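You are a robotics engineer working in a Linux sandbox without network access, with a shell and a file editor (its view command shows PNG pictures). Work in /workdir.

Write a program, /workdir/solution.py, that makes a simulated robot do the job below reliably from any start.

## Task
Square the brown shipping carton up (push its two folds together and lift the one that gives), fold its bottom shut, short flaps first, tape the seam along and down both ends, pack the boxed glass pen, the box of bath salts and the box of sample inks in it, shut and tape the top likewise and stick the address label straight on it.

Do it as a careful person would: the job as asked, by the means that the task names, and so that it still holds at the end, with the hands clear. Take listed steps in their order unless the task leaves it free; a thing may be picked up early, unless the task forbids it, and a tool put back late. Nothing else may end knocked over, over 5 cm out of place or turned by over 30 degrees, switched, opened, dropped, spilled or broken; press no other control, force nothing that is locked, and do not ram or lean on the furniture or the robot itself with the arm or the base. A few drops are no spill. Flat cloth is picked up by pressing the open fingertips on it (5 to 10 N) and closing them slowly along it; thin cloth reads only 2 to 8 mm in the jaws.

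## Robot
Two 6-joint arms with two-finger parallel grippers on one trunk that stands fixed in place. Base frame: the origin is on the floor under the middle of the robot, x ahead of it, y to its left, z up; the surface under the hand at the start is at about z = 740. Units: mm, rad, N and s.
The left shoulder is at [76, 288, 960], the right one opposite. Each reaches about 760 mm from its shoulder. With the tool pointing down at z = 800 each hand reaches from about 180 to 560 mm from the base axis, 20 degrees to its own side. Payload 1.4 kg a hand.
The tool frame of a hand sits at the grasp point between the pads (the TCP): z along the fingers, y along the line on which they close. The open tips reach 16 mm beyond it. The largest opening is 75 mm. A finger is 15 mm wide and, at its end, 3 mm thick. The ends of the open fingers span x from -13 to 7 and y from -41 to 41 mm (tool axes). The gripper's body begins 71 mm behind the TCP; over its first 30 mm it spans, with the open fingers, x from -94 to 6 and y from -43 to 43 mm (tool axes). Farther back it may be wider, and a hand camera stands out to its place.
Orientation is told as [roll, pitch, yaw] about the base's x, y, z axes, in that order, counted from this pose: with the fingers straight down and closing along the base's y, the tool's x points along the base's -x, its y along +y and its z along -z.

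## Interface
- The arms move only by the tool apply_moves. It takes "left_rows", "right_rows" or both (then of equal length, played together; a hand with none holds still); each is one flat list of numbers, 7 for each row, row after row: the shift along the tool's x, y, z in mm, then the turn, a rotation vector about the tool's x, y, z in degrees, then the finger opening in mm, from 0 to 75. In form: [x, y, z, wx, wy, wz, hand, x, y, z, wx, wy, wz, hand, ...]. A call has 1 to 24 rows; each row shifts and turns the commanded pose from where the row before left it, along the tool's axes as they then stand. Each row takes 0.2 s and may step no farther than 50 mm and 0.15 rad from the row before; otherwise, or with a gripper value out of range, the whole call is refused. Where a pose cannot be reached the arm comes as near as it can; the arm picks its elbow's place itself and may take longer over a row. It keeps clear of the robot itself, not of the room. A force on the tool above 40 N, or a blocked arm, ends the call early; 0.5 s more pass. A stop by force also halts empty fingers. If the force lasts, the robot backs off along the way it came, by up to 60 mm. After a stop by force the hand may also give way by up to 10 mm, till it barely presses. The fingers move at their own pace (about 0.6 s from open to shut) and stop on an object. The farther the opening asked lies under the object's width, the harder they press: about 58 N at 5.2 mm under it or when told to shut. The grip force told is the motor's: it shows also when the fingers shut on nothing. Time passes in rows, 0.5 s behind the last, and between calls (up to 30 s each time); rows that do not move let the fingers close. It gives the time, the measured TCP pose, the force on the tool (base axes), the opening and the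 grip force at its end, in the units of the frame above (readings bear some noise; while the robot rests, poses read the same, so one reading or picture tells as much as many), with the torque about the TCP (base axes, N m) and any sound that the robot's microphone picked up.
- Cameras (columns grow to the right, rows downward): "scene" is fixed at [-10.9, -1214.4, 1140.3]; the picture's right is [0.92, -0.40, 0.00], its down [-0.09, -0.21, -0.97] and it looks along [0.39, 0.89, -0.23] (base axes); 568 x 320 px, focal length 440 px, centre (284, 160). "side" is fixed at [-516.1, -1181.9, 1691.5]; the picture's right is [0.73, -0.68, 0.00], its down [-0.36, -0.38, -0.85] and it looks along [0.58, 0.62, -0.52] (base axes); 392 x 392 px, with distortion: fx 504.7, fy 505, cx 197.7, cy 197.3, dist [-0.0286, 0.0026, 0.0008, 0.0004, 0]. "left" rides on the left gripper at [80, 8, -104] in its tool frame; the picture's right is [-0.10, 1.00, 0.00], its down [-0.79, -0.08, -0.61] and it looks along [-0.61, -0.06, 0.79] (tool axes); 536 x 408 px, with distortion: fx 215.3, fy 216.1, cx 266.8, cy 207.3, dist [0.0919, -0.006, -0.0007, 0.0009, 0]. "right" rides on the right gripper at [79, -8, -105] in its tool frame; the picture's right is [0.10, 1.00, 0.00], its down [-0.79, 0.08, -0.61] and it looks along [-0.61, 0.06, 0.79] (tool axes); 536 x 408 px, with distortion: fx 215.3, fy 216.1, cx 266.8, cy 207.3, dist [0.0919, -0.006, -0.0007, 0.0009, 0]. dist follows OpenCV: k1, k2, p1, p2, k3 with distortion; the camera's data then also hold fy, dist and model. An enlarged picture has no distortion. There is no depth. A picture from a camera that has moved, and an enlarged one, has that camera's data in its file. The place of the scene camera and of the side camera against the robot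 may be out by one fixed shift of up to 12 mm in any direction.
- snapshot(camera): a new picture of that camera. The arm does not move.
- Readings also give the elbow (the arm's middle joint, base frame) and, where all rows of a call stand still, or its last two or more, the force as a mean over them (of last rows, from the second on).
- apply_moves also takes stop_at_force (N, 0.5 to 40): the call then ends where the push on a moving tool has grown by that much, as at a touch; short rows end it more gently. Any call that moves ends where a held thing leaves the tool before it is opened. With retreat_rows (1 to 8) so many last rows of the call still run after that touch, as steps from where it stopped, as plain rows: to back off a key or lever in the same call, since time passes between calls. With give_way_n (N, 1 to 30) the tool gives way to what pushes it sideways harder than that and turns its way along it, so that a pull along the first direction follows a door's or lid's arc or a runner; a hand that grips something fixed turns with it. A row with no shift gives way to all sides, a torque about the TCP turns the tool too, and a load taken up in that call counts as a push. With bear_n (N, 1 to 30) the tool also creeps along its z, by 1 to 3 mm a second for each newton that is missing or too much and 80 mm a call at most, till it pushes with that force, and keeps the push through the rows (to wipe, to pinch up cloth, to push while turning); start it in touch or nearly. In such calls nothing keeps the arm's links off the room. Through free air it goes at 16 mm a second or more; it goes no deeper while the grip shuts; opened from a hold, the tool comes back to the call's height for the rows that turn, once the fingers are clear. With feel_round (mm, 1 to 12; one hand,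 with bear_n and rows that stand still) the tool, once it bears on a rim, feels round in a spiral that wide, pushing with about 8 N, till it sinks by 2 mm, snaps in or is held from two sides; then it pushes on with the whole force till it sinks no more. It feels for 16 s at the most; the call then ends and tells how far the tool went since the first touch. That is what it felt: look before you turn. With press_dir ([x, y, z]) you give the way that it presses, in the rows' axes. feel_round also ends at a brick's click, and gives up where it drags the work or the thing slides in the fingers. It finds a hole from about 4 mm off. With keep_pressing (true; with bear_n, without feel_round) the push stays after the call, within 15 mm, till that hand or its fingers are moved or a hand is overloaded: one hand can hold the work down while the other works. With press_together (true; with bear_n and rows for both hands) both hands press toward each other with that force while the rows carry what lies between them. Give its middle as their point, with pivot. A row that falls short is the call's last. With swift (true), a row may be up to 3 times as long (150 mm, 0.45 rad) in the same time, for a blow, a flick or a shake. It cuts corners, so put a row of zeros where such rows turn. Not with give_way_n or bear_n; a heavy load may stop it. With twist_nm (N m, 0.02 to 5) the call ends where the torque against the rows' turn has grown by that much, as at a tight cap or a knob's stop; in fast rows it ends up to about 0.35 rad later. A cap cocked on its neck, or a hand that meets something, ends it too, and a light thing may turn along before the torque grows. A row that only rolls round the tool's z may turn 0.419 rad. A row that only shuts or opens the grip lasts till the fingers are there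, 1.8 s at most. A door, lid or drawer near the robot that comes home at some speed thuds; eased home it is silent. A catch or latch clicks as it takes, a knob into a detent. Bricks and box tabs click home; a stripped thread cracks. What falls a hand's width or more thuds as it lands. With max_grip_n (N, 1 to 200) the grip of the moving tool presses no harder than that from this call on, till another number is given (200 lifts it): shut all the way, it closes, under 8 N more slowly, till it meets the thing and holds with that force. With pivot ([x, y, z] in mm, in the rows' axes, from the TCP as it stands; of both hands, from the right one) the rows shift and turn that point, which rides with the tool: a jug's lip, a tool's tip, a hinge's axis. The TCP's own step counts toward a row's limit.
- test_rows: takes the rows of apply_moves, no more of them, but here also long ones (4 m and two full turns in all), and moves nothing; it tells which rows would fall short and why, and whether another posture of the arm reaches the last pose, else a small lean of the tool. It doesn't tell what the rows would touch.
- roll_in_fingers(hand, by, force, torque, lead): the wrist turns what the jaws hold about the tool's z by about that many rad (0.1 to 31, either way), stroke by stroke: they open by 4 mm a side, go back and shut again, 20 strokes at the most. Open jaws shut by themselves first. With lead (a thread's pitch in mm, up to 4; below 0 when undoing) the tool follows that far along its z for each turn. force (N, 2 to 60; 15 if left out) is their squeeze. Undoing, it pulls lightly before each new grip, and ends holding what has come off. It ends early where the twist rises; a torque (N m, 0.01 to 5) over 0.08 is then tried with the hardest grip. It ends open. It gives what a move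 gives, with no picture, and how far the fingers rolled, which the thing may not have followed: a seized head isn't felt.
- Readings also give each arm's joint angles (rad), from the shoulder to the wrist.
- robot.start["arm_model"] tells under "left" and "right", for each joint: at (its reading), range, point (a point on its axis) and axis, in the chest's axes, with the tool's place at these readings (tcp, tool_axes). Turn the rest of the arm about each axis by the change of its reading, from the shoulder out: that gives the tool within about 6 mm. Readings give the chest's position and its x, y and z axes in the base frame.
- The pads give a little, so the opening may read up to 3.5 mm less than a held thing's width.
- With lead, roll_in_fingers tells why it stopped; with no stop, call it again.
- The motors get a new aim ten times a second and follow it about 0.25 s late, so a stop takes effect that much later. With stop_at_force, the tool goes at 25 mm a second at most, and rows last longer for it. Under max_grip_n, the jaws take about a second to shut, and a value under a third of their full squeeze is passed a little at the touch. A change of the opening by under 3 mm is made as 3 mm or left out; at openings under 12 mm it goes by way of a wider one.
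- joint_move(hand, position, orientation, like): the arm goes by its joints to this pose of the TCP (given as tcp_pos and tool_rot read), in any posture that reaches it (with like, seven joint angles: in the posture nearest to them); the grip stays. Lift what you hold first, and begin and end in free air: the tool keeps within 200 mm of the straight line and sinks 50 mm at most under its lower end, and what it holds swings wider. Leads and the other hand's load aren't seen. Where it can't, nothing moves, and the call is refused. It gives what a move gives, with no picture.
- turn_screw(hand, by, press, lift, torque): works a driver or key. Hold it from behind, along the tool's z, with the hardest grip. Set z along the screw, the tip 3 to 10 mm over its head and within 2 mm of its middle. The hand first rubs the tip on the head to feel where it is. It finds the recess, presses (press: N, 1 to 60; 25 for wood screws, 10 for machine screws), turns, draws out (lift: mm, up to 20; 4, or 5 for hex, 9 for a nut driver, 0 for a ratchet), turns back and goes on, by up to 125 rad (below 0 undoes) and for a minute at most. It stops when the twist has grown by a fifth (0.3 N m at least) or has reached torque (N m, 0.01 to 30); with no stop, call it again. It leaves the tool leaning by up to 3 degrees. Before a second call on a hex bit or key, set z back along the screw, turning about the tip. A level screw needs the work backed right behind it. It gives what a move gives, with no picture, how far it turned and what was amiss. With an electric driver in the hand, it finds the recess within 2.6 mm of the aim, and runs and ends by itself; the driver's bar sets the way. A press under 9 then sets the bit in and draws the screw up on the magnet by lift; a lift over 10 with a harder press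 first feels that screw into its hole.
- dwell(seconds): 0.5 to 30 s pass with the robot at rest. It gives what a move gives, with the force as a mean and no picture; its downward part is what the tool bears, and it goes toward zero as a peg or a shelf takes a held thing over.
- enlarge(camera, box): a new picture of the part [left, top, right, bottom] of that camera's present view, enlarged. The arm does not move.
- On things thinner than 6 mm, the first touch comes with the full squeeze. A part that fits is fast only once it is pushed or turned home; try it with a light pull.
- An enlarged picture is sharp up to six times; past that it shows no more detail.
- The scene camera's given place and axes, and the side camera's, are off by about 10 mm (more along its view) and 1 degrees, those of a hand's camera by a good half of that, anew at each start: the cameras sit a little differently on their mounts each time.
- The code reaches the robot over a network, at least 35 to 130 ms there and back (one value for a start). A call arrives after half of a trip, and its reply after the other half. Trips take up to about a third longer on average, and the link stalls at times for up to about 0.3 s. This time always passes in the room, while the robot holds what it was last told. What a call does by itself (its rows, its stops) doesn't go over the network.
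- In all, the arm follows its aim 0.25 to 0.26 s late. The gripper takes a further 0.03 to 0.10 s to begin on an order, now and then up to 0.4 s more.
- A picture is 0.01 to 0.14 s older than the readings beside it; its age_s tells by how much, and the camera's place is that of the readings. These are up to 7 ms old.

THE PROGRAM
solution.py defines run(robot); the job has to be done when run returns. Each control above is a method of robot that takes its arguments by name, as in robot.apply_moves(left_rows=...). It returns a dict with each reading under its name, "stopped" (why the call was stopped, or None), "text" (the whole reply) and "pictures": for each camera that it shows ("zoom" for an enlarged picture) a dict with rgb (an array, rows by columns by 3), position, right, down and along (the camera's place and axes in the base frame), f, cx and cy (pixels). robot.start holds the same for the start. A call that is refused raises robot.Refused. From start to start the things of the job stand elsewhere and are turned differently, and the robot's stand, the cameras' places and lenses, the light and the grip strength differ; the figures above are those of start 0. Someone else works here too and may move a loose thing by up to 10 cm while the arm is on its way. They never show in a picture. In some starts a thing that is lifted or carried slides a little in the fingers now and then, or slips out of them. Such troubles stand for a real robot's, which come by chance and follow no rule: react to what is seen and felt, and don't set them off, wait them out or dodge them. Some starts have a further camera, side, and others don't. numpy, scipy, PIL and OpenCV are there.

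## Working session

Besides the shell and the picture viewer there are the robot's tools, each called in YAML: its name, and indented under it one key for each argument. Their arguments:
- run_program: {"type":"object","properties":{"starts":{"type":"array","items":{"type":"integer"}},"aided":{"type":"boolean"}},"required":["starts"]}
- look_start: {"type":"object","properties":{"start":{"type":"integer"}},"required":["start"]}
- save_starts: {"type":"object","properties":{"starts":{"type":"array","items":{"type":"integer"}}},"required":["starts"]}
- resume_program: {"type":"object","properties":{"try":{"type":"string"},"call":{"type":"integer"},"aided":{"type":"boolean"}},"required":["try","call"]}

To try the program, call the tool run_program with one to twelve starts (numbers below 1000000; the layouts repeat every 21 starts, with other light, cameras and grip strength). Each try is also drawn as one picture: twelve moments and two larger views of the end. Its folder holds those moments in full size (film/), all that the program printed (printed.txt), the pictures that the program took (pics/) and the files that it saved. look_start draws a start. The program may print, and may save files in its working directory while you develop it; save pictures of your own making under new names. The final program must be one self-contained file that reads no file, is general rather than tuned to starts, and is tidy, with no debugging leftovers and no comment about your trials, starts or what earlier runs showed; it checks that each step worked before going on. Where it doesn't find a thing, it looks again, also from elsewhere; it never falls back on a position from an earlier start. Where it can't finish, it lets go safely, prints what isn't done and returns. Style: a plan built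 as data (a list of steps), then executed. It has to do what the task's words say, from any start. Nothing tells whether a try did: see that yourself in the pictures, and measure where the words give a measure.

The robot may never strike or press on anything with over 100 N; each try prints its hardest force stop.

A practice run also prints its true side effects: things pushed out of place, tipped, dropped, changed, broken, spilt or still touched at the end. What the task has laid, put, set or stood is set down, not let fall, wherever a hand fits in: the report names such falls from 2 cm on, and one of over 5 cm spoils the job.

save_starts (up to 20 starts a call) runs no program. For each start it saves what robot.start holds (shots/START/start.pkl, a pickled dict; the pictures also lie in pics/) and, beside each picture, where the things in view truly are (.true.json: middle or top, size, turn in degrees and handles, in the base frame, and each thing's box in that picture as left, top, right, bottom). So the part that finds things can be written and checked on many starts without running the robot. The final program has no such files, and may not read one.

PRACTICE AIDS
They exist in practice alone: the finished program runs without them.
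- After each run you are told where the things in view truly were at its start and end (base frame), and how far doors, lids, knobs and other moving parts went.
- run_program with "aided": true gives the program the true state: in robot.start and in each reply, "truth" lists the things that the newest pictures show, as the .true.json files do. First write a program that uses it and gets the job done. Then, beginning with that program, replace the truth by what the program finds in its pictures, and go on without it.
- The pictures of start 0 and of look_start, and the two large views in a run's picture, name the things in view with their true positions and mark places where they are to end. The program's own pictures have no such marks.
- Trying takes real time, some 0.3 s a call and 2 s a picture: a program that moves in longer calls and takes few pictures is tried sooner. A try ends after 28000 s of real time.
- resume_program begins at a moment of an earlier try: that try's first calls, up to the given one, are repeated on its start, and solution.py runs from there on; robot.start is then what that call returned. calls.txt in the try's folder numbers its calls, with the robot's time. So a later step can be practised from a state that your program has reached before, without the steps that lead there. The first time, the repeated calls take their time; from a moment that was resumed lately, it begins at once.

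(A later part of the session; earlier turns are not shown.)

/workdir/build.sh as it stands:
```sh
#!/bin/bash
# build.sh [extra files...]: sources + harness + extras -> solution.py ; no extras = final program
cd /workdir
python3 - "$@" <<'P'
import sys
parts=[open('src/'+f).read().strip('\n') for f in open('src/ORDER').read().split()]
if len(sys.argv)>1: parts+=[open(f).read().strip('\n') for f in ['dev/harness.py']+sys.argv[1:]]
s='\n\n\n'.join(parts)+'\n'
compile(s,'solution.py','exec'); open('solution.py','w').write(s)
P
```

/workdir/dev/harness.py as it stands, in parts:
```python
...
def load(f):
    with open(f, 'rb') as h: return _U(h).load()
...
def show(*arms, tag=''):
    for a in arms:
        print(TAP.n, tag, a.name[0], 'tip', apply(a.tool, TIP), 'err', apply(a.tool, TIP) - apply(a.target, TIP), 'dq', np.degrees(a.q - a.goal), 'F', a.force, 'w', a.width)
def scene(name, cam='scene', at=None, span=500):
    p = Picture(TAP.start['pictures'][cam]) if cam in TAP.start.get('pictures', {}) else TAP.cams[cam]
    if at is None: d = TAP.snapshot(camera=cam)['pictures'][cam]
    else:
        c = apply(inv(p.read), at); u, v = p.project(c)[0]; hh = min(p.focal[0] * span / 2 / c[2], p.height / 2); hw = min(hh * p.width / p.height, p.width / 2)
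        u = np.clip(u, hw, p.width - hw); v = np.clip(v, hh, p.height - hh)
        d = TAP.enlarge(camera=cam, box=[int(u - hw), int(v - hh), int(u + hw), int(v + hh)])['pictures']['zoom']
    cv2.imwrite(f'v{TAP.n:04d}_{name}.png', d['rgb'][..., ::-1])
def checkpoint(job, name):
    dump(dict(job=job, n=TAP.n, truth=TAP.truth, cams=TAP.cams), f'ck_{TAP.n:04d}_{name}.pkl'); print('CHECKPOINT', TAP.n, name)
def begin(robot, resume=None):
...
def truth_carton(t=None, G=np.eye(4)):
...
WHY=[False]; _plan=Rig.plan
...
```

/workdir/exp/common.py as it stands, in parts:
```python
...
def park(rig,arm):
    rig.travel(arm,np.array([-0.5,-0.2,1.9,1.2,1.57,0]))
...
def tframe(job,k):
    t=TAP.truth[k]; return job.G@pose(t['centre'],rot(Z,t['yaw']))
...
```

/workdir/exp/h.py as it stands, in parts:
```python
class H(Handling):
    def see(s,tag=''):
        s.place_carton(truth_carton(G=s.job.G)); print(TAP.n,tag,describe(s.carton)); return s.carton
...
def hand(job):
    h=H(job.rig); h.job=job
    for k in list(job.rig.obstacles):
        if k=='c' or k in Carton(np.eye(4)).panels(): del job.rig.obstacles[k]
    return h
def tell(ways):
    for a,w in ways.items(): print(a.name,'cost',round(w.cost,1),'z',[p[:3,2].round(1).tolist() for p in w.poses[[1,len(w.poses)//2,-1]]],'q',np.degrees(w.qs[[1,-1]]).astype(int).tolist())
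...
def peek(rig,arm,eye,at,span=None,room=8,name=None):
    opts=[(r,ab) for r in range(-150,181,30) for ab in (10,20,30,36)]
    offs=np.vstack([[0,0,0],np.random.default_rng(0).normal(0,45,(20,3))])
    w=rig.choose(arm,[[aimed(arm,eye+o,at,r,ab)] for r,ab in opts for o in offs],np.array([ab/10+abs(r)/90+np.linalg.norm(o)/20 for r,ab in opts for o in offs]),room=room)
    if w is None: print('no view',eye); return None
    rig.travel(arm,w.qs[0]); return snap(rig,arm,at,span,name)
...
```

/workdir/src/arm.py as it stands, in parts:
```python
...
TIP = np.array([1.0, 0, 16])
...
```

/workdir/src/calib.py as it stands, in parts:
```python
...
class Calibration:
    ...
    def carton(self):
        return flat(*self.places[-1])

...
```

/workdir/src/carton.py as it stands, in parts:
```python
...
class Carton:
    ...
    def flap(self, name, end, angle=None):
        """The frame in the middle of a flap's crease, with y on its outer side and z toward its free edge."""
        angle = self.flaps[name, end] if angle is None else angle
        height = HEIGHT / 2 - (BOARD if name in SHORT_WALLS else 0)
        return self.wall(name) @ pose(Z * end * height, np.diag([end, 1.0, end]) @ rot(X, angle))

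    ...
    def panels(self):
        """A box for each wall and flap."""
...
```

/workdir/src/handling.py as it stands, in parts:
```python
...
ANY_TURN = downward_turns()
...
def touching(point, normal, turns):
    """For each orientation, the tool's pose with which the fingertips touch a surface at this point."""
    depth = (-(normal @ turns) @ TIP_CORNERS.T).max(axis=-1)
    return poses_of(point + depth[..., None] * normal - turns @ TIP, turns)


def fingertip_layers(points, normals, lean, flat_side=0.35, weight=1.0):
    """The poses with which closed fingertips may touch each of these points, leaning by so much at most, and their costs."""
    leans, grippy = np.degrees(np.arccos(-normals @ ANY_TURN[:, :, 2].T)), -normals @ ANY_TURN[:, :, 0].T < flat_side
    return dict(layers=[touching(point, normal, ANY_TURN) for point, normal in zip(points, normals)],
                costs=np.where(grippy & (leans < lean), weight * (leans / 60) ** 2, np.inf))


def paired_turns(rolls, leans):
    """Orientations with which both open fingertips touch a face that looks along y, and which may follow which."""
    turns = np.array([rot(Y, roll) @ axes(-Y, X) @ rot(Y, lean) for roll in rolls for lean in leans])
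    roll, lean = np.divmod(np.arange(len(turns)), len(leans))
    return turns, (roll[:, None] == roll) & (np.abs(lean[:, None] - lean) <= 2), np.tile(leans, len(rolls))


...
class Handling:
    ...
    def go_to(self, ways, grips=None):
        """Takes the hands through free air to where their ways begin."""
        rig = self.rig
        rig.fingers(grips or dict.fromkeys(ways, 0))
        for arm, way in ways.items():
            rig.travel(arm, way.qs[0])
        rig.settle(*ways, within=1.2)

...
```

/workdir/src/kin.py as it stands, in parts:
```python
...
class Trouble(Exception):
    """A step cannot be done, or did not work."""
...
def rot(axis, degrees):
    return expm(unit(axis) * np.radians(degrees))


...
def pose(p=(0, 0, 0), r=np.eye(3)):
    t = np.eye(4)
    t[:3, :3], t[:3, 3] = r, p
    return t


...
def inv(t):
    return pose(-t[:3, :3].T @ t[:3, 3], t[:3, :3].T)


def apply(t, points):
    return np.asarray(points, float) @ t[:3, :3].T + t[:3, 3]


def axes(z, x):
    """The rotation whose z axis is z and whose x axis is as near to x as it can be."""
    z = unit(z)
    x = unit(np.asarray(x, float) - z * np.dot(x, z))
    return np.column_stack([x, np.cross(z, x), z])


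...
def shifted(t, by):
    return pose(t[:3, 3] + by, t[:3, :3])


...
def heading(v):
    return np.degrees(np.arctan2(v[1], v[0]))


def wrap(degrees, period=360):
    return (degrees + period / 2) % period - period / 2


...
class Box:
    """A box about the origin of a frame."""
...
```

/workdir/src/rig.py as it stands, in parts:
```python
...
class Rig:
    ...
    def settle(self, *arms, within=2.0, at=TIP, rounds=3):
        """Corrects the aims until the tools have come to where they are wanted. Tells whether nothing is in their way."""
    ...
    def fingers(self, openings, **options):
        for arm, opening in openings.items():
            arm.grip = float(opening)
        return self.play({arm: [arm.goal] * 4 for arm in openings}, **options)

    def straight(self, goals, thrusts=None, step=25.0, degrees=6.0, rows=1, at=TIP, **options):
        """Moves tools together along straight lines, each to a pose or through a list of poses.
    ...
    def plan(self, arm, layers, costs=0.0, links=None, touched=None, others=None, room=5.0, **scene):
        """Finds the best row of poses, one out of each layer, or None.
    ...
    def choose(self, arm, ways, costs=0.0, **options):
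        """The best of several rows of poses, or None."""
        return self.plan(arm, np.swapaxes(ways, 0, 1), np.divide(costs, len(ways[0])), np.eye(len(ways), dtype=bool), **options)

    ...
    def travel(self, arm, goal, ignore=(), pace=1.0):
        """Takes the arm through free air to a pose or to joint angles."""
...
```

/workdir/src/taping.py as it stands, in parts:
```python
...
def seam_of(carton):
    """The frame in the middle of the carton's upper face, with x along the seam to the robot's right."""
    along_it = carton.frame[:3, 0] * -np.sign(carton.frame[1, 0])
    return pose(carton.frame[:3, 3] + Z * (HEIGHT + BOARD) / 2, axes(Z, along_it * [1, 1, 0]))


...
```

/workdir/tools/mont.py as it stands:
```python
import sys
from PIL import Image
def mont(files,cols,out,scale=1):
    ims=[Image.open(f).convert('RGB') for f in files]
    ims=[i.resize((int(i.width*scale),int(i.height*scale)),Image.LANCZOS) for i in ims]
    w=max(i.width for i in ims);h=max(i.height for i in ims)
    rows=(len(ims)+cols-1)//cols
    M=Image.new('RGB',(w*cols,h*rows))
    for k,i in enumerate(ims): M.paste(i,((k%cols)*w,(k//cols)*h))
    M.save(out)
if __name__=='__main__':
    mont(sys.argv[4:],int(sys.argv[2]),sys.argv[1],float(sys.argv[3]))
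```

resume_program:
  try: "052_start4"
  call: 598
  aided: true

```text
start 4: the program ran to its end; ended at 1387 s after 122 calls; force stops 0; side effects: none; picture: runs/053_start4/film.png
truly, at the start (base frame, mm): brown shipping carton middle [353.0, -154.0, 742.0], turned -77.0 degrees; boxed glass pen middle [313.0, 116.0, 756.0], turned 73.0 degrees; brown shipping carton inside top [305.0, -165.0, 818.0], turned -77.0 degrees; box of bath salts middle [478.0, 219.0, 760.0], turned -14.0 degrees; box of sample inks middle [436.0, 91.0, 762.0], turned -161.0 degrees; address label middle [581.0, 65.0, 815.0], turned -85.0 degrees; brown shipping carton left wall middle [344.0, -115.0, 748.0], turned to 2.0 degrees (shut 90.0, open 0.0); brown shipping carton front bottom flap middle [262.0, -175.0, 742.0], turned to 0.0 degrees (shut 90.0, open 0.0); brown shipping carton back wall middle [386.0, -301.0, 751.0], turned to 178.0 degrees (shut 90.0, open 0.0); brown shipping carton left bottom flap middle [257.0, -135.0, 748.0], turned to 0.0 degrees (shut 90.0, open 0.0); brown shipping carton back bottom flap middle [295.0, -321.0, 751.0], turned to 0.0 degrees (shut 90.0, open 0.0); brown shipping carton front top flap middle [445.0, -134.0, 742.0], turned to 0.0 degrees (shut 90.0, open 0.0); brown shipping carton left top flap middle [432.0, -95.0, 748.0], turned to 0.0 degrees (shut 90.0, open 0.0); brown shipping carton right wall middle [395.0, -340.0, 744.0], turned to 2.0 degrees (shut 90.0, open 0.0); brown shipping carton back top flap middle [478.0, -280.0, 751.0], turned to 0.0 degrees (shut 90.0, open 0.0); brown shipping carton right bottom flap middle [307.0, -359.0, 744.0], turned to -0.0 degrees (shut 90.0, open 0.0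)
truly, at the end (base frame, mm): brown shipping carton middle [535.0, -88.0, 797.0], turned -50.0 degrees; boxed glass pen middle [508.0, -105.0, 764.0], turned -51.0 degrees; box of bath salts middle [462.0, -146.0, 767.0], turned -50.0 degrees; box of sample inks middle [462.0, -149.0, 810.0], turned 40.0 degrees; address label middle [581.0, 65.0, 815.0], turned -85.0 degrees; label feeder middle [607.0, 67.0, 777.0], turned -85.0 degrees; brown shipping carton left wall middle [401.0, -47.0, 797.0], turned to 90.1 degrees (shut 90.0, open 0.0); brown shipping carton left top flap middle [426.0, -77.0, 849.0], turned to 90.0 degrees (shut 90.0, open 0.0); brown shipping carton front top flap middle [506.0, -113.0, 853.0], turned to 90.3 degrees (shut 90.0, open 0.0); brown shipping carton back top flap middle [446.0, -162.0, 853.0], turned to 90.3 degrees (shut 90.0, open 0.0); brown shipping carton back bottom flap middle [446.0, -162.0, 742.0], turned to 90.0 degrees (shut 90.0, open 0.0); brown shipping carton right top flap middle [526.0, -198.0, 849.0], turned to 90.0 degrees (shut 90.0, open 0.0); brown shipping carton back wall middle [417.0, -186.0, 797.0], turned to 89.9 degrees (shut 90.0, open 0.0); brown shipping carton right bottom flap middle [526.0, -198.0, 745.0], turned to 89.7 degrees (shut 90.0, open 0.0); red tape gun middle [462.0, -541.0, 769.0], turned 42.0 degrees; brown shipping carton right wall middle [551.0, -227.0, 797.0], turned to 90.1 degrees (shut 90.0, open 0.0)
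truly, parts that move: brown shipping carton left wall turns from 90 (shut) to 0 (open) degrees: 2 at the start, 2 to 90.1 on the way, 90.1 at the end; brown shipping carton front bottom flap turns from 90 (shut) to 0 (open) degrees: 0 at the start, 0 to 0 on the way, 0 at the end; brown shipping carton back wall turns from 90 (shut) to 0 (open) degrees: 178 at the start, 89.9 to 178 on the way, 89.9 at the end; brown shipping carton left bottom flap turns from 90 (shut) to 0 (open) degrees: 0 at the start, 0 to 89.7 on the way, 89.7 at the end; brown shipping carton back bottom flap turns from 90 (shut) to 0 (open) degrees: 0 at the start, 0 to 90.2 on the way, 90 at the end; brown shipping carton front top flap turns from 90 (shut) to 0 (open) degrees: 0 at the start, -0.9 to 90.3 on the way, 90.3 at the end; brown shipping carton left top flap turns from 90 (shut) to 0 (open) degrees: 0 at the start, 0 to 144.3 on the way, 90 at the end; brown shipping carton right wall turns from 90 (shut) to 0 (open) degrees: 2 at the start, 2 to 90.1 on the way, 90.1 at the end
. ] -0.3 L [-62.2  -1.2  -1.7]
682 [130.5, -4.0, 90.0, -5.0, 0.0] roller [126.5  -2.7  -9.7] a 90.8 | c [ 0.1  0.7 -0. ] -0.3 L [-62.2  -1.2  -1.7]
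683 [130.5, 0.0, 90.0, -5.0, 0.0] roller [126.8  -2.9  -6.5] a 90.8 | c [ 0.1  0.7 -0. ] -0.3 L [-62.2  -1.2  -1.7]
684 [130.5, 4.0, 90.0, -5.0, 0.0] roller [125.8  -3.3  -2.4] a 91.0 | c [ 0.1  0.7 -0. ] -0.3 L [-62.2  -1.2  -1.7]
  >> 685  ['heard: rip']
685 [130.5, 8.0, 90.0, -5.0, 0.0] roller [85.1 -1.7 13.1] a 96.8 | c [ 0.1  0.7 -0. ] -0.3 L [-62.3  -1.2  -2.2]
  >> 686  ['heard: rip, rip']
686 [50.0, 12.0, 70.0, 0.0, -6.0] roller [56.5 -5.5 11.3] a 69.2 | c [ 0.1  0.7 -0. ] -0.3 L [-62.3  -1.2  -2.2]
  >> 689  ['heard: rip, rip, rip, rip']
689 [-100.0, 12.0, 40.0, 0.0, -6.0] roller [-90.2 -10.8  11.1] a 38.6 | c [ 0.1  0.7 -0. ] -0.3 L [-544.   197.3  135.9]
CHECKPOINT 692 braced
693 [-110.0, 12.0, 40.0, 0.0, -4.5] roller [-99.5 -10.3  11.1] a 38.5 | c [ 0.1  0.7 -0. ] -0.3 L [-57.   59.4  -3.2]
  >> 694  ['heard: rip']
694 [-116.0, 12.0, 40.0, 0.0, -4.5] roller [-105.1   -9.9   11.7] a 38.6 | c [ 0.1  0.7 -0. ] -0.3 L [-57.   59.4  -3.2]
695 [-121.0, 12.0, 40.0, 0.0, -4.5] roller [-110.9   -9.3   11.5] a 38.9 | c [ 0.1  0.7 -0. ] -0.3 L [-57.   59.4  -3.2]
696 [-126.0, 12.0, 40.0, 0.0, -4.5] roller [-115.7   -9.4   11.4] a 38.8 | c [ 0.1  0.7 -0. ] -0.3 L [-57.4  59.2  -3.3]
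697 [-131.0, 12.0, 40.0, 0.0, -4.5] roller [-133.7  -12.9   -7.8] a 41.6 | c [ 0.1  0.7 -0. ] -0.3 L [-57.4  59.2  -3.3]
  >> 698  ['heard: rip']
698 [-130.5, -16.0, 40.0, 5.0, 0.0] roller [-128.2   -6.1  -16.9] a 40.8 | c [ 0.1  0.7 -0. ] -0.3 L [-57.4  59.2  -3.3]
  >> 699  ['heard: rip']
699 [-130.5, -48.0, 40.0, 5.0, 0.0] roller [-129.6   -5.3  -47.4] a 40.9 | c [ 0.1  0.7 -0. ] -0.3 L [-57.4  59.1  -3.2]
700 [-130.5, -48.0, 46.0, 3.0, 0.0] roller [-130.7   -2.4  -47.5] a 46.5 | c [ 0.2  0.7 -0. ] -0.2 L [-57.4  59.1  -3.2]
  >> 701  ['heard: snap']
701 [-132.43765946371482, -48.0, 52.0, 3.0, 0.0] roller [-132.6   -2.9  -45.8] a 52.0 | c [ 0.2  0.7 -0. ] -0.2 L [-57.4  59.1  -3.2]
702 [-140.43765946371482, -48.0, 52.0, 0.0, 0.0] roller [-137.7   -5.   -49.7] a 51.9 | c [ 0.2  0.7 -0. ] -0.2 L [-57.4  59.1  -3.2]
712 taped at [ 477.5 -128.1  797.4] x [0.65, -0.76, -0.0] z [0.0, -0.0, 1.0] corner 90.1 bot(f,r,b,l) [90.2 89.7 90.  89.7] top [90.3 90.  90.3 90. ]
CHECKPOINT 713 taped
{'name': 'address label', 'centre': [581.0, 65.0, 815.0], 'size': [76.0, 114.0, 0.0], 'yaw': -85.0, 'tilt': 0, 'foot_top_z': [814.0, 816.0], 'n': 720}
```

```bash
cd /workdir; cut -c1-170 runs/053_start4/printed.txt | grep -E "swivelled|free|CHECK|>>" | head -50; cd runs/053_start4; python3 ../../tools/mont.py /tmp/m.png 3 0.9 v*.png
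```

```text
606 swivelled l[-1.7 -0.8 -0.6] r[ 0.  -0.1 -0.3] | [ 478 -128] 40 c 90.1 [90 90 90 90] [-1 88  1 87]
607 swivelled at [ 478.1 -127.9  797.3] x [0.65, -0.76, 0.0] z [0.0, 0.0, 1.0] corner 90.1 bot(f,r,b,l) [90.2 89.7 90.  89.7] top [-0.9 88.2  1.2 87.3]
649 free at [ 476.9 -128.4  797.3] x [0.65, -0.76, 0.0] z [0.0, 0.0, 1.0] corner 90.1 bot(f,r,b,l) [90.2 89.7 90.  89.7] top [53.2 88.4 53.2 87.6]
CHECKPOINT 665 gun
  >> 680  ['heard: rip']
  >> 681  ['heard: rip']
  >> 685  ['heard: rip']
  >> 686  ['heard: rip, rip']
  >> 689  ['heard: rip, rip, rip, rip']
CHECKPOINT 692 braced
  >> 694  ['heard: rip']
  >> 698  ['heard: rip']
  >> 699  ['heard: rip']
  >> 701  ['heard: snap']
CHECKPOINT 713 taped
```

View /tmp/m.png

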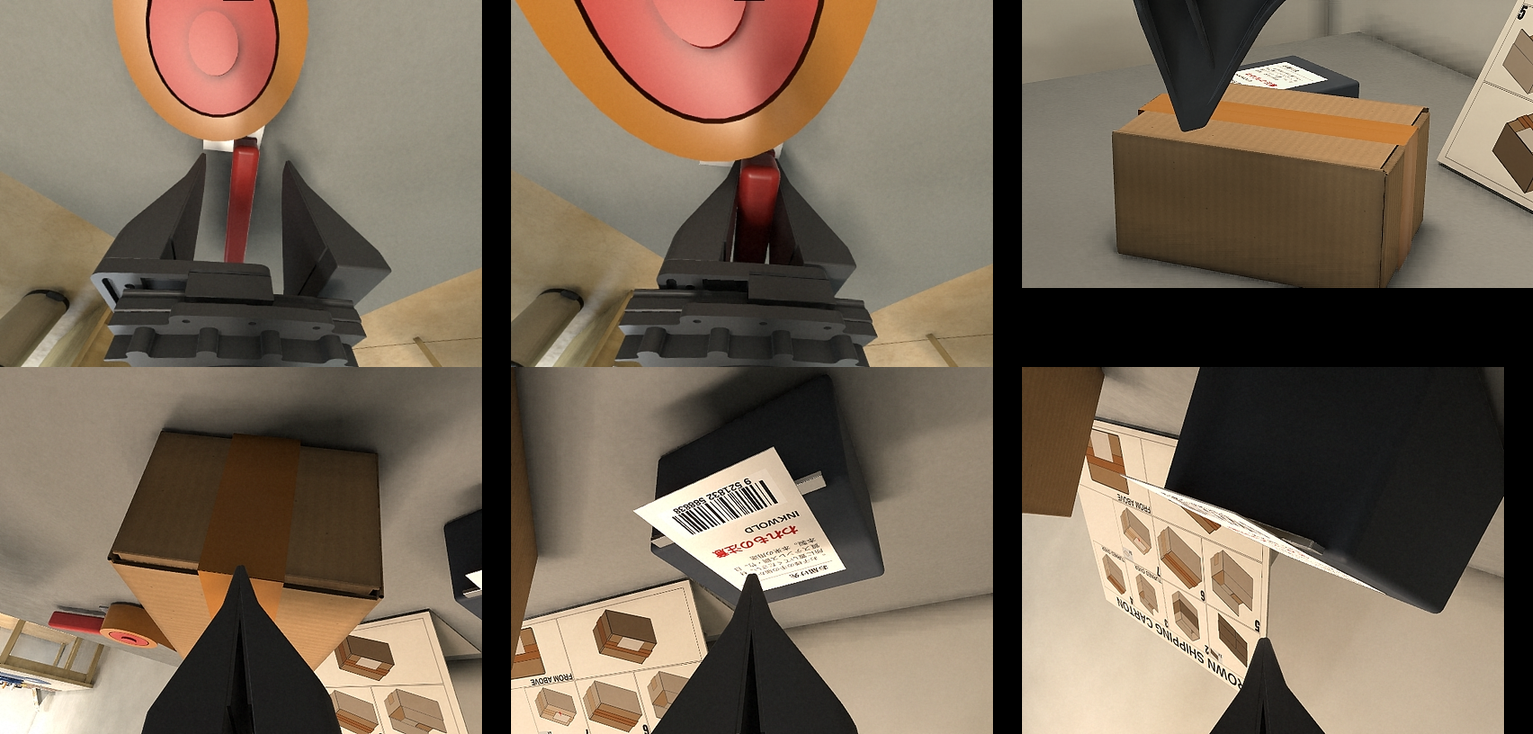

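```bash
cd /workdir
python3 - <<'P'
import cv2,json,glob
im=cv2.imread('/workdir/runs/053_start4/film.png'); cv2.imwrite('/tmp/m.png',im[600:])
for f in glob.glob('/workdir/shots/4/pics/*.true.json'):
    for t in json.load(open(f))['things']:
        if 'label' in t['name'] or 'goal' in str(t): print(t)
P
```

```text
{'name': 'address label', 'centre': [581.0, 65.0, 815.0], 'size': [76.0, 114.0, 0.0], 'yaw': -85.0, 'tilt': 0, 'foot_top_z': [814.0, 816.0], 'box': [181, 263, 241, 320]}
{'name': 'address label', 'centre': [581.0, 65.0, 815.0], 'size': [76.0, 114.0, 0.0], 'yaw': -85.0, 'tilt': 0, 'foot_top_z': [814.0, 816.0], 'box': [263, 128, 314, 143]}
{'name': 'address label', 'centre': [581.0, 65.0, 815.0], 'size': [76.0, 114.0, 0.0], 'yaw': -85.0, 'tilt': 0, 'foot_top_z': [814.0, 816.0], 'box': [405, 244, 441, 263]}
{'name': 'address label', 'centre': [581.0, 65.0, 815.0], 'size': [76.0, 114.0, 0.0], 'yaw': -85.0, 'tilt': 0, 'foot_top_z': [814.0, 816.0], 'box': [233, 244, 286, 288]}
```

View /tmp/m.png

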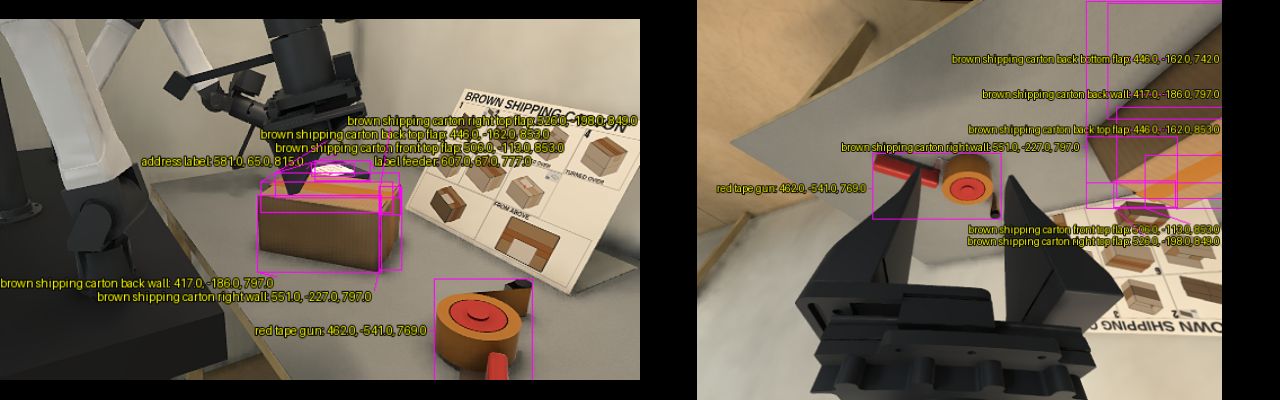

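```bash
cd /workdir && cat > exp/e34.py <<'E'
def lab(tag=''):
    t=TAP.truth['address_label']; print(TAP.n,tag,t['centre'],t['size'],t['yaw'],t['tilt'],t['foot_top_z'],'' if t['n']==TAP.n else '?',TAP.truth.get('label_feeder',{}).get('centre'))
def label_grasp(swing,pitch,up): return pose([-43,0,0],rot(Z,swing)@rot(Y,pitch)@axes(X,up*Y))@pose(-TIP)
def run(robot):
    job=begin(robot,'053*/ck_0713*'); rig=job.rig; L,R=rig.arms; h=hand(job); dry=globals().get('DRY'); c=h.see()
    F=tframe(job,'address_label')@pose(r=rot(Z,90)); WHY[0]=True
    rig.obstacles['label_feeder']=[Box(F,[-35,-60,-75],[85,60,-1])]
    opts=[(s,p,u) for s in range(-45,46,15) for p in (0,10,20) for u in (1,-1)]
    ways=[[F@label_grasp(*o)@pose(-35*Z),F@label_grasp(*o),shifted(F@label_grasp(*o),70*Z)] for o in opts]
    w=rig.choose(L,ways,np.array([abs(s)/15+p/5 for s,p,u in opts]),grip=14,room=2); print(opts[w.picks[0]],w.cost,np.degrees(w.qs[1]))
    scene('board',at=[700,-380,810],span=200)
    h.go_to({L:w},{L:14}); rig.straight({L:w.poses[1]},step=8); rig.settle(L,within=1); scene('g',at=F[:3,3]-[30,0,0],span=160)
    rig.fingers({L:0}); lab('shut'); print(L.width); checkpoint(job,'pinched')
    for up,back in ((10,0),(25,0),(45,5),(70,25),(90,50)):
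        rig.straight({L:shifted(w.poses[1],up*Z-back*F[:3,0])},step=6); scene('g',at=F[:3,3]+[-30,0,30],span=200); lab(up); show(L)
    checkpoint(job,'held')
E
./build.sh exp/common.py exp/h.py exp/e34.py && python3 tools/dry.py 4 | head -3| cut -c1-200
```

```text
713  at [ 477.5 -128.1  797.3] x [0.65, -0.76, 0.0] z [-0.0, 0.0, 1.0] corner 90.1 bot(f,r,b,l) [90.2 89.7 90.  89.7] top [90.3 90.  90.3 90. ]
(-15, 20, -1) 8.910777034857698 [ 26.6  46.1 131.4 -66.  106.3  96.6]
719 shut [581.0, 65.0, 815.0] [76.0, 114.0, 0.0] -85.0 0 [814.0, 816.0] ? [607.0, 67.0, 777.0]
```

resume_program:
  try: "053_start4"
  call: 713
  aided: true

```text
start 4: the program ran to its end; ended at 1399 s after 20 calls; force stops 0; side effects: po label is still touched; picture: runs/054_start4/film.png
truly, at the start (base frame, mm): brown shipping carton middle [353.0, -154.0, 742.0], turned -77.0 degrees; boxed glass pen middle [313.0, 116.0, 756.0], turned 73.0 degrees; brown shipping carton inside top [305.0, -165.0, 818.0], turned -77.0 degrees; box of bath salts middle [478.0, 219.0, 760.0], turned -14.0 degrees; box of sample inks middle [436.0, 91.0, 762.0], turned -161.0 degrees; address label middle [581.0, 65.0, 815.0], turned -85.0 degrees; brown shipping carton left wall middle [344.0, -115.0, 748.0], turned to 2.0 degrees (shut 90.0, open 0.0); brown shipping carton front bottom flap middle [262.0, -175.0, 742.0], turned to 0.0 degrees (shut 90.0, open 0.0); brown shipping carton back wall middle [386.0, -301.0, 751.0], turned to 178.0 degrees (shut 90.0, open 0.0); brown shipping carton left bottom flap middle [257.0, -135.0, 748.0], turned to 0.0 degrees (shut 90.0, open 0.0); brown shipping carton back bottom flap middle [295.0, -321.0, 751.0], turned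 to 0.0 degrees (shut 90.0, open 0.0); brown shipping carton front top flap middle [445.0, -134.0, 742.0], turned to 0.0 degrees (shut 90.0, open 0.0); brown shipping carton left top flap middle [432.0, -95.0, 748.0], turned to 0.0 degrees (shut 90.0, open 0.0); brown shipping carton right wall middle [395.0, -340.0, 744.0], turned to 2.0 degrees (shut 90.0, open 0.0); brown shipping carton back top flap middle [478.0, -280.0, 751.0], turned to 0.0 degrees (shut 90.0, open 0.0); brown shipping carton right bottom flap middle [307.0, -359.0, 744.0], turned to -0.0 degrees (shut 90.0, open 0.0)
truly, at the end (base frame, mm): brown shipping carton middle [535.0, -88.0, 797.0], turned -50.0 degrees; box of sample inks middle [462.0, -149.0, 810.0], turned 40.0 degrees; address label middle [525.0, 64.0, 886.0], turned -86.0 degrees; brown shipping carton left top flap middle [426.0, -77.0, 849.0], turned to 90.0 degrees (shut 90.0, open 0.0); brown shipping carton left wall middle [401.0, -47.0, 797.0], turned to 90.1 degrees (shut 90.0, open 0.0); brown shipping carton front top flap middle [506.0, -113.0, 853.0], turned to 90.3 degrees (shut 90.0, open 0.0); label feeder middle [607.0, 67.0, 777.0], turned -85.0 degrees; brown shipping carton back top flap middle [446.0, -162.0, 853.0], turned to 90.3 degrees (shut 90.0, open 0.0); brown shipping carton right top flap middle [526.0, -198.0, 849.0], turned to 90.0 degrees (shut 90.0, open 0.0); brown shipping carton back wall middle [417.0, -186.0, 797.0], turned to 89.9 degrees (shut 90.0, open 0.0); brown shipping carton back bottom flap middle [446.0, -162.0, 742.0], turned to 90.0 degrees (shut 90.0, open 0.0); brown shipping carton right bottom flap middle [526.0, -198.0, 745.0], turned to 89.7 degrees (shut 90.0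, open 0.0); brown shipping carton right wall middle [551.0, -227.0, 797.0], turned to 90.1 degrees (shut 90.0, open 0.0); red tape gun middle [447.0, -542.0, 769.0], turned 41.0 degrees
truly, parts that move: brown shipping carton left wall turns from 90 (shut) to 0 (open) degrees: 2 at the start, 2 to 90.1 on the way, 90.1 at the end; brown shipping carton front bottom flap turns from 90 (shut) to 0 (open) degrees: 0 at the start, 0 to 0 on the way, 0 at the end; brown shipping carton back wall turns from 90 (shut) to 0 (open) degrees: 178 at the start, 89.9 to 178 on the way, 89.9 at the end; brown shipping carton left bottom flap turns from 90 (shut) to 0 (open) degrees: 0 at the start, 0 to 0 on the way, 0 at the end; brown shipping carton back bottom flap turns from 90 (shut) to 0 (open) degrees: 0 at the start, 0 to 90 on the way, 90 at the end; brown shipping carton front top flap turns from 90 (shut) to 0 (open) degrees: 0 at the start, -0.9 to 90.3 on the way, 90.3 at the end; brown shipping carton left top flap turns from 90 (shut) to 0 (open) degrees: 0 at the start, 0 to 90 on the way, 90 at the end; brown shipping carton right wall turns from 90 (shut) to 0 (open) degrees: 2 at the start, 2 to 90.1 on the way, 90.1 at the end
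713  at [ 477.5 -128.1  797.3] x [0.65, -0.76, 0.0] z [-0.0, 0.0, 1.0] corner 90.1 bot(f,r,b,l) [90.2 89.7 90.  89.7] top [90.3 90.  90.3 90. ]
(-15, 20, -1) 8.910777034857698 [ 26.6  46.1 131.4 -66.  106.3  96.6]
723 shut [582.0, 64.0, 823.0] [76.0, 114.0, 0.0] -86.0 3 [815.0, 830.0]  [607.0, 67.0, 777.0]
0.2
CHECKPOINT 723 pinched
725 10 [581.0, 65.0, 826.0] [76.0, 114.0, 0.0] -86.0 9 [815.0, 837.0]  [607.0, 67.0, 777.0]
725  l tip [538.5  71.4 827.6] err [2.  0.1 2.6] dq [-0.1 -0.  -0.2 -0.2  0.1  0.4] F [ 1.  -1.2 -3.5] w 0.2
727 25 [579.0, 66.0, 833.0] [76.0, 114.0, 0.0] -86.0 18 [815.0, 851.0]  [607.0, 67.0, 777.0]
727  l tip [537.6  72.1 841.1] err [1.1 0.7 1.1] dq [-0.1  0.1 -0.1 -0.3  0.1  0.2] F [ 2.6 -2.  -5.5] w 0.2
729 45 [572.0, 68.0, 843.0] [76.0, 114.0, 0.0] -86.0 30 [815.0, 872.0]  [607.0, 67.0, 777.0]
729  l tip [533.3  72.6 861.8] err [1.8 1.8 1.8] dq [-0.3 -0.  -0.1 -0.3 -0.2  0. ] F [ 2.5 -0.1 -3.5] w 0.2
731 70 [549.0, 68.0, 865.0] [76.0, 114.0, 0.0] -86.0 34 [834.0, 896.0]  [607.0, 67.0, 777.0]
731  l tip [514.1  71.4 886.5] err [2.5 2.6 1.5] dq [-0.3 -0.  -0.2 -0.1  0.3 -0.3] F [ 5.4 -2.5 -3.9] w 0.2
733 90 [525.0, 64.0, 886.0] [76.0, 114.0, 0.0] -86.0 33 [856.0, 917.0]  [607.0, 67.0, 777.0]
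733  l tip [490.1  68.1 908.2] err [3.4 1.9 3.2] dq [-0.2  0.1 -0.3 -0.4  0.5 -0. ] F [ 5.6 -1.5 -4.8] w 0.2
CHECKPOINT 733 held
```

```bash
cd /workdir; cd runs/054_start4; python3 ../../tools/mont.py /tmp/m.png 3 0.9 v*.png
```

```text
(no output)
```

View /tmp/m.png

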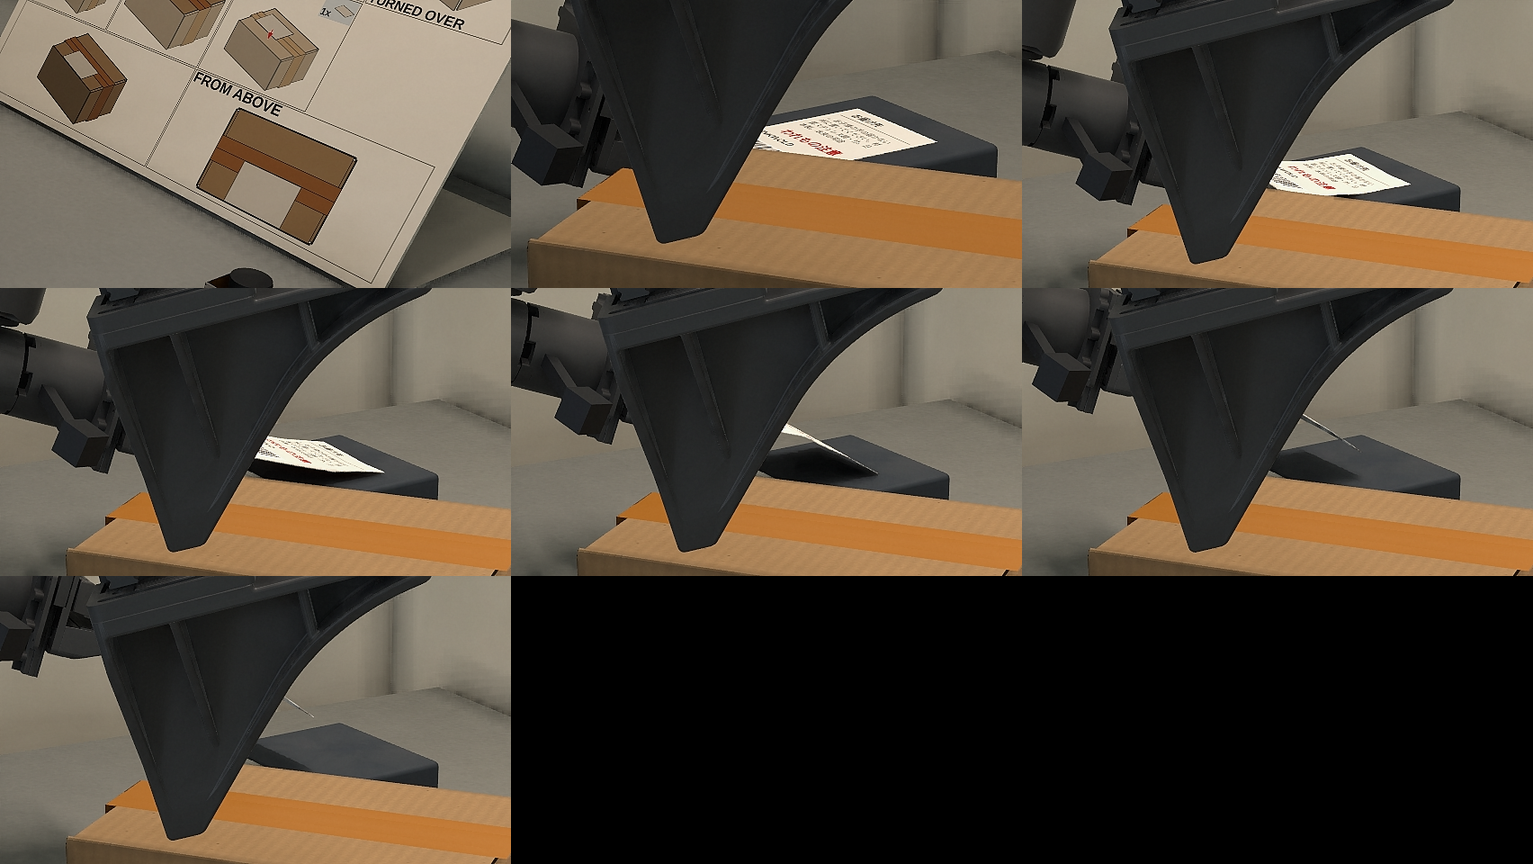

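```bash
cd /workdir
cat > src/label.py <<'E'
# ----------------------------------------------------------------------------------------------------------------------
# The label
# ----------------------------------------------------------------------------------------------------------------------

LABEL_LENGTH, LABEL_WIDTH, LABEL_HEIGHT, PINCHED = 114.0, 76.0, 75.0, 14.0
LABEL_SPOT = np.array([-8.0, -18, 0])
Pinch = namedtuple("Pinch", "swing side")


def feeder_boxes(label):
    """The feeder, and the label that juts out of it. The label's x points away from its free end."""
    return [Box(label, [-35, -60, -LABEL_HEIGHT], [85, 60, 0]), Box(label, [-58, -39, -3], [0, 39, 3])]


def pinching(label, pinch, pitch, raised=0.0):
    """The tool's pose with the label's near end between the fingertips, raised about its far end by so many degrees."""
    tip = LABEL_LENGTH / 2 * X - (LABEL_LENGTH - PINCHED) * rot(Y, raised)[:, 0]
    return label @ pose(tip, rot(Y, pitch) @ rot(Z, pinch.swing) @ axes(X, pinch.side * Y)) @ pose(-TIP)


class Labelling:
    """The left hand takes the label and lays it on the carton, the right one pins it, and the left one rubs it down."""

    def __init__(self, rig, hands):
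        self.rig, self.hands = rig, hands

    def plan_taking(self, label, pinch):
        ways = [[at @ pose(-35 * Z), at, pinching(label, pinch, pitch, 25), shifted(at, 70 * Z - 20 * label[:3, 0])]
                for pitch in (0, 10, 20, 30) for at in [pinching(label, pinch, pitch)]]
        return self.rig.choose(self.rig.left, ways, np.array([0, 1, 3, 12]), grip=14, room=2, ignore=("label", "arm"))

    def plan_laying(self, spot, pinch):
        """Ways for the left hand with the label and for the right fingertips that pin it, or None."""
        rig, walls = self.rig, list(self.hands.carton.panels().values())
        ways = [[shifted(pinching(spot, pinch, pitch, 50), 25 * Z)] + [pinching(spot, pinch, pitch, raised) for raised in (45, 30, 17, 6)]
                + [pinching(spot, pinch, pitch, 6) @ pose(-40 * Z)] for pitch in (28, 34, 40)]
        lay = rig.choose(rig.left, ways, np.array([0, 1, 4]), grip=8, ignore=("carton", "arm"), touched=[walls] * 6, room=2)
        points = apply(spot, [[44, 0, 25], [44, 0, 0], [5, 0, 0], [5, 0, 25]])
        pin = lay and rig.plan(rig.right, **fingertip_layers(points, np.tile(Z, (4, 1)), 55, flat_side=1), links=np.eye(len(ANY_TURN), dtype=bool),
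                               grip=0, ignore=("carton",), touched=[walls] * 4, others=lay.qs[[4] * 4], thrust=-5 * Z)
        return pin and (lay, pin)

    def take(self, way):
        rig, left = self.rig, self.rig.left
        self.hands.go_to({left: way}, {left: 14})
        rig.straight({left: way.poses[1]}, step=8)
        rig.settle(left, within=1.2)
        rig.fingers({left: 0})
        rig.straight({left: way.poses[2:]}, step=8)

    def lay(self, lay, pin):
        rig, (left, right) = self.rig, self.rig.arms
        self.hands.go_to({left: lay})
        rig.straight({left: lay.poses[1]}, step=8)
        rig.settle(left, within=1.2)
        self.note("over")
        rig.straight({left: lay.poses[2:5]}, step=6)
        self.note("laid")
        self.hands.go_to({right: pin})
        rig.straight({right: pin.poses[[1, 1]]}, {right: [0 * Z, -5 * Z]}, rows=3)
        rig.straight({right: pin.poses[2]}, {right: -5 * Z}, step=6)
        self.note("pinned")
        rig.fingers({left: 8})
        self.note("open")
        rig.straight({left: lay.poses[5]}, {left: 0 * Z}, step=4)
        self.note("off")
        rig.straight({right: pin.poses[2:]}, rows=3)
        rig.park(right)

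    def rub(self, spot):
        """Strokes the label with the left fingertips, along its middle and then farther and farther out."""
        rig, left = self.rig, self.rig.left
        turns, links, leans = paired_turns([0, 180], np.arange(-56, 57, 8))
        faces = np.array([spot @ pose(place, axes(-Y, X)) for place in ([52, 0, 22], [52, 0, 0], [-53, 0, 0], [-53, 0, 22])])
        way = rig.plan(left, faces[:, None] @ touching(0 * Y, Y, turns), ((np.abs(leans) - 40) / 25) ** 2, links, grip=62,
                       ignore=("carton",), touched=[list(self.hands.carton.panels().values())] * 4)
        if way is None:
            raise Trouble("the left hand cannot rub the label down")
        for opening in (0, 30, 62):
            self.hands.go_to({left: way}, {left: opening})
            force = (4 + 3 * bool(opening)) * -Z
            rig.straight({left: way.poses[[1, 1, 2, 2, 3]]}, {left: np.outer([0, 1, 1, 0, 0], force)}, step=10, rows=3)
            self.note("rubbed")
E
sed -i 's/packing.py/packing.py label.py/' src/ORDER
cat > exp/e35.py <<'E'
def lab(tag=''):
    t=TAP.truth['address_label']; print(TAP.n,tag,apply(inv(SPOT)@JOB.G,t['centre']),round(wrap(t['yaw']+90-heading(SPOT[:,0]),180)),t['tilt'],t['foot_top_z'],'' if t['n']==TAP.n else '?',*[apply(inv(SPOT)@a.tool,TIP) for a in JOB.rig.arms],apply(inv(SPOT),truth_carton(G=JOB.G).frame[:3,3]))
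class LB(Labelling):
    def note(s,tag): scene(tag,at=SPOT[:3,3]+[0,0,10],span=150); lab(tag)
def run(robot):
    global SPOT,JOB
    JOB=job=begin(robot,'054*/ck_0733*'); rig=job.rig; L,R=rig.arms; h=hand(job); dry=globals().get('DRY'); c=h.see(); WHY[0]=True
    rig.travel(R,np.array([0.3,-0.2,1.9,1.2,1.57,0]))
    SPOT=seam_of(c)@pose(LABEL_SPOT); lb=LB(rig,h); lay,pin=lb.plan_laying(SPOT,Pinch(-15.9,-1)); tell({L:lay}); tell({R:pin})
    rig.park=lambda a: rig.travel(a,np.array([0.3,-0.2,1.9,1.2,1.57,0]))
    lb.lay(lay,pin); lb.note('free'); lb.rub(SPOT); del rig.park; rig.park(L); lb.note('end'); peek(rig,R,SPOT[:3,3]+[-60,-60,170],SPOT[:3,3],260,name='top'); checkpoint(job,'labelled')
E
./build.sh exp/common.py exp/h.py exp/e35.py && python3 tools/dry.py 4 | head -5| cut -c1-200
```

```text
733  at [ 477.5 -128.1  797.3] x [0.65, -0.76, 0.0] z [-0.0, 0.0, 1.0] corner 90.1 bot(f,r,b,l) [90.2 89.7 90.  89.7] top [90.3 90.  90.3 90. ]
left cost 2.9 z [[0.3, -0.8, -0.5], [0.3, -0.8, -0.5], [0.3, -0.8, -0.5]] q [[34, 35, 96, -4, 62, 81], [31, 30, 115, -16, 59, 78]]
right cost 0.6 z [[0.2, -0.1, -1.0], [0.2, -0.1, -1.0], [0.2, -0.1, -1.0]] q [[17, 39, 76, 52, 97, 32], [21, 34, 77, 56, 98, 37]]
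741 over [-115.4  184.3   31.5] 53 33 [856.0, 917.0] ? [-13.6   1.2  71.4] [ -41.2 -195.2  134.7] [  8.   18.  -57.2]
743 laid [-115.4  184.3   31.5] 53 33 [856.0, 917.0] ? [-42.1  -0.9  11. ] [ -41.2 -195.2  134.7] [  8.   18.  -57.2]
```

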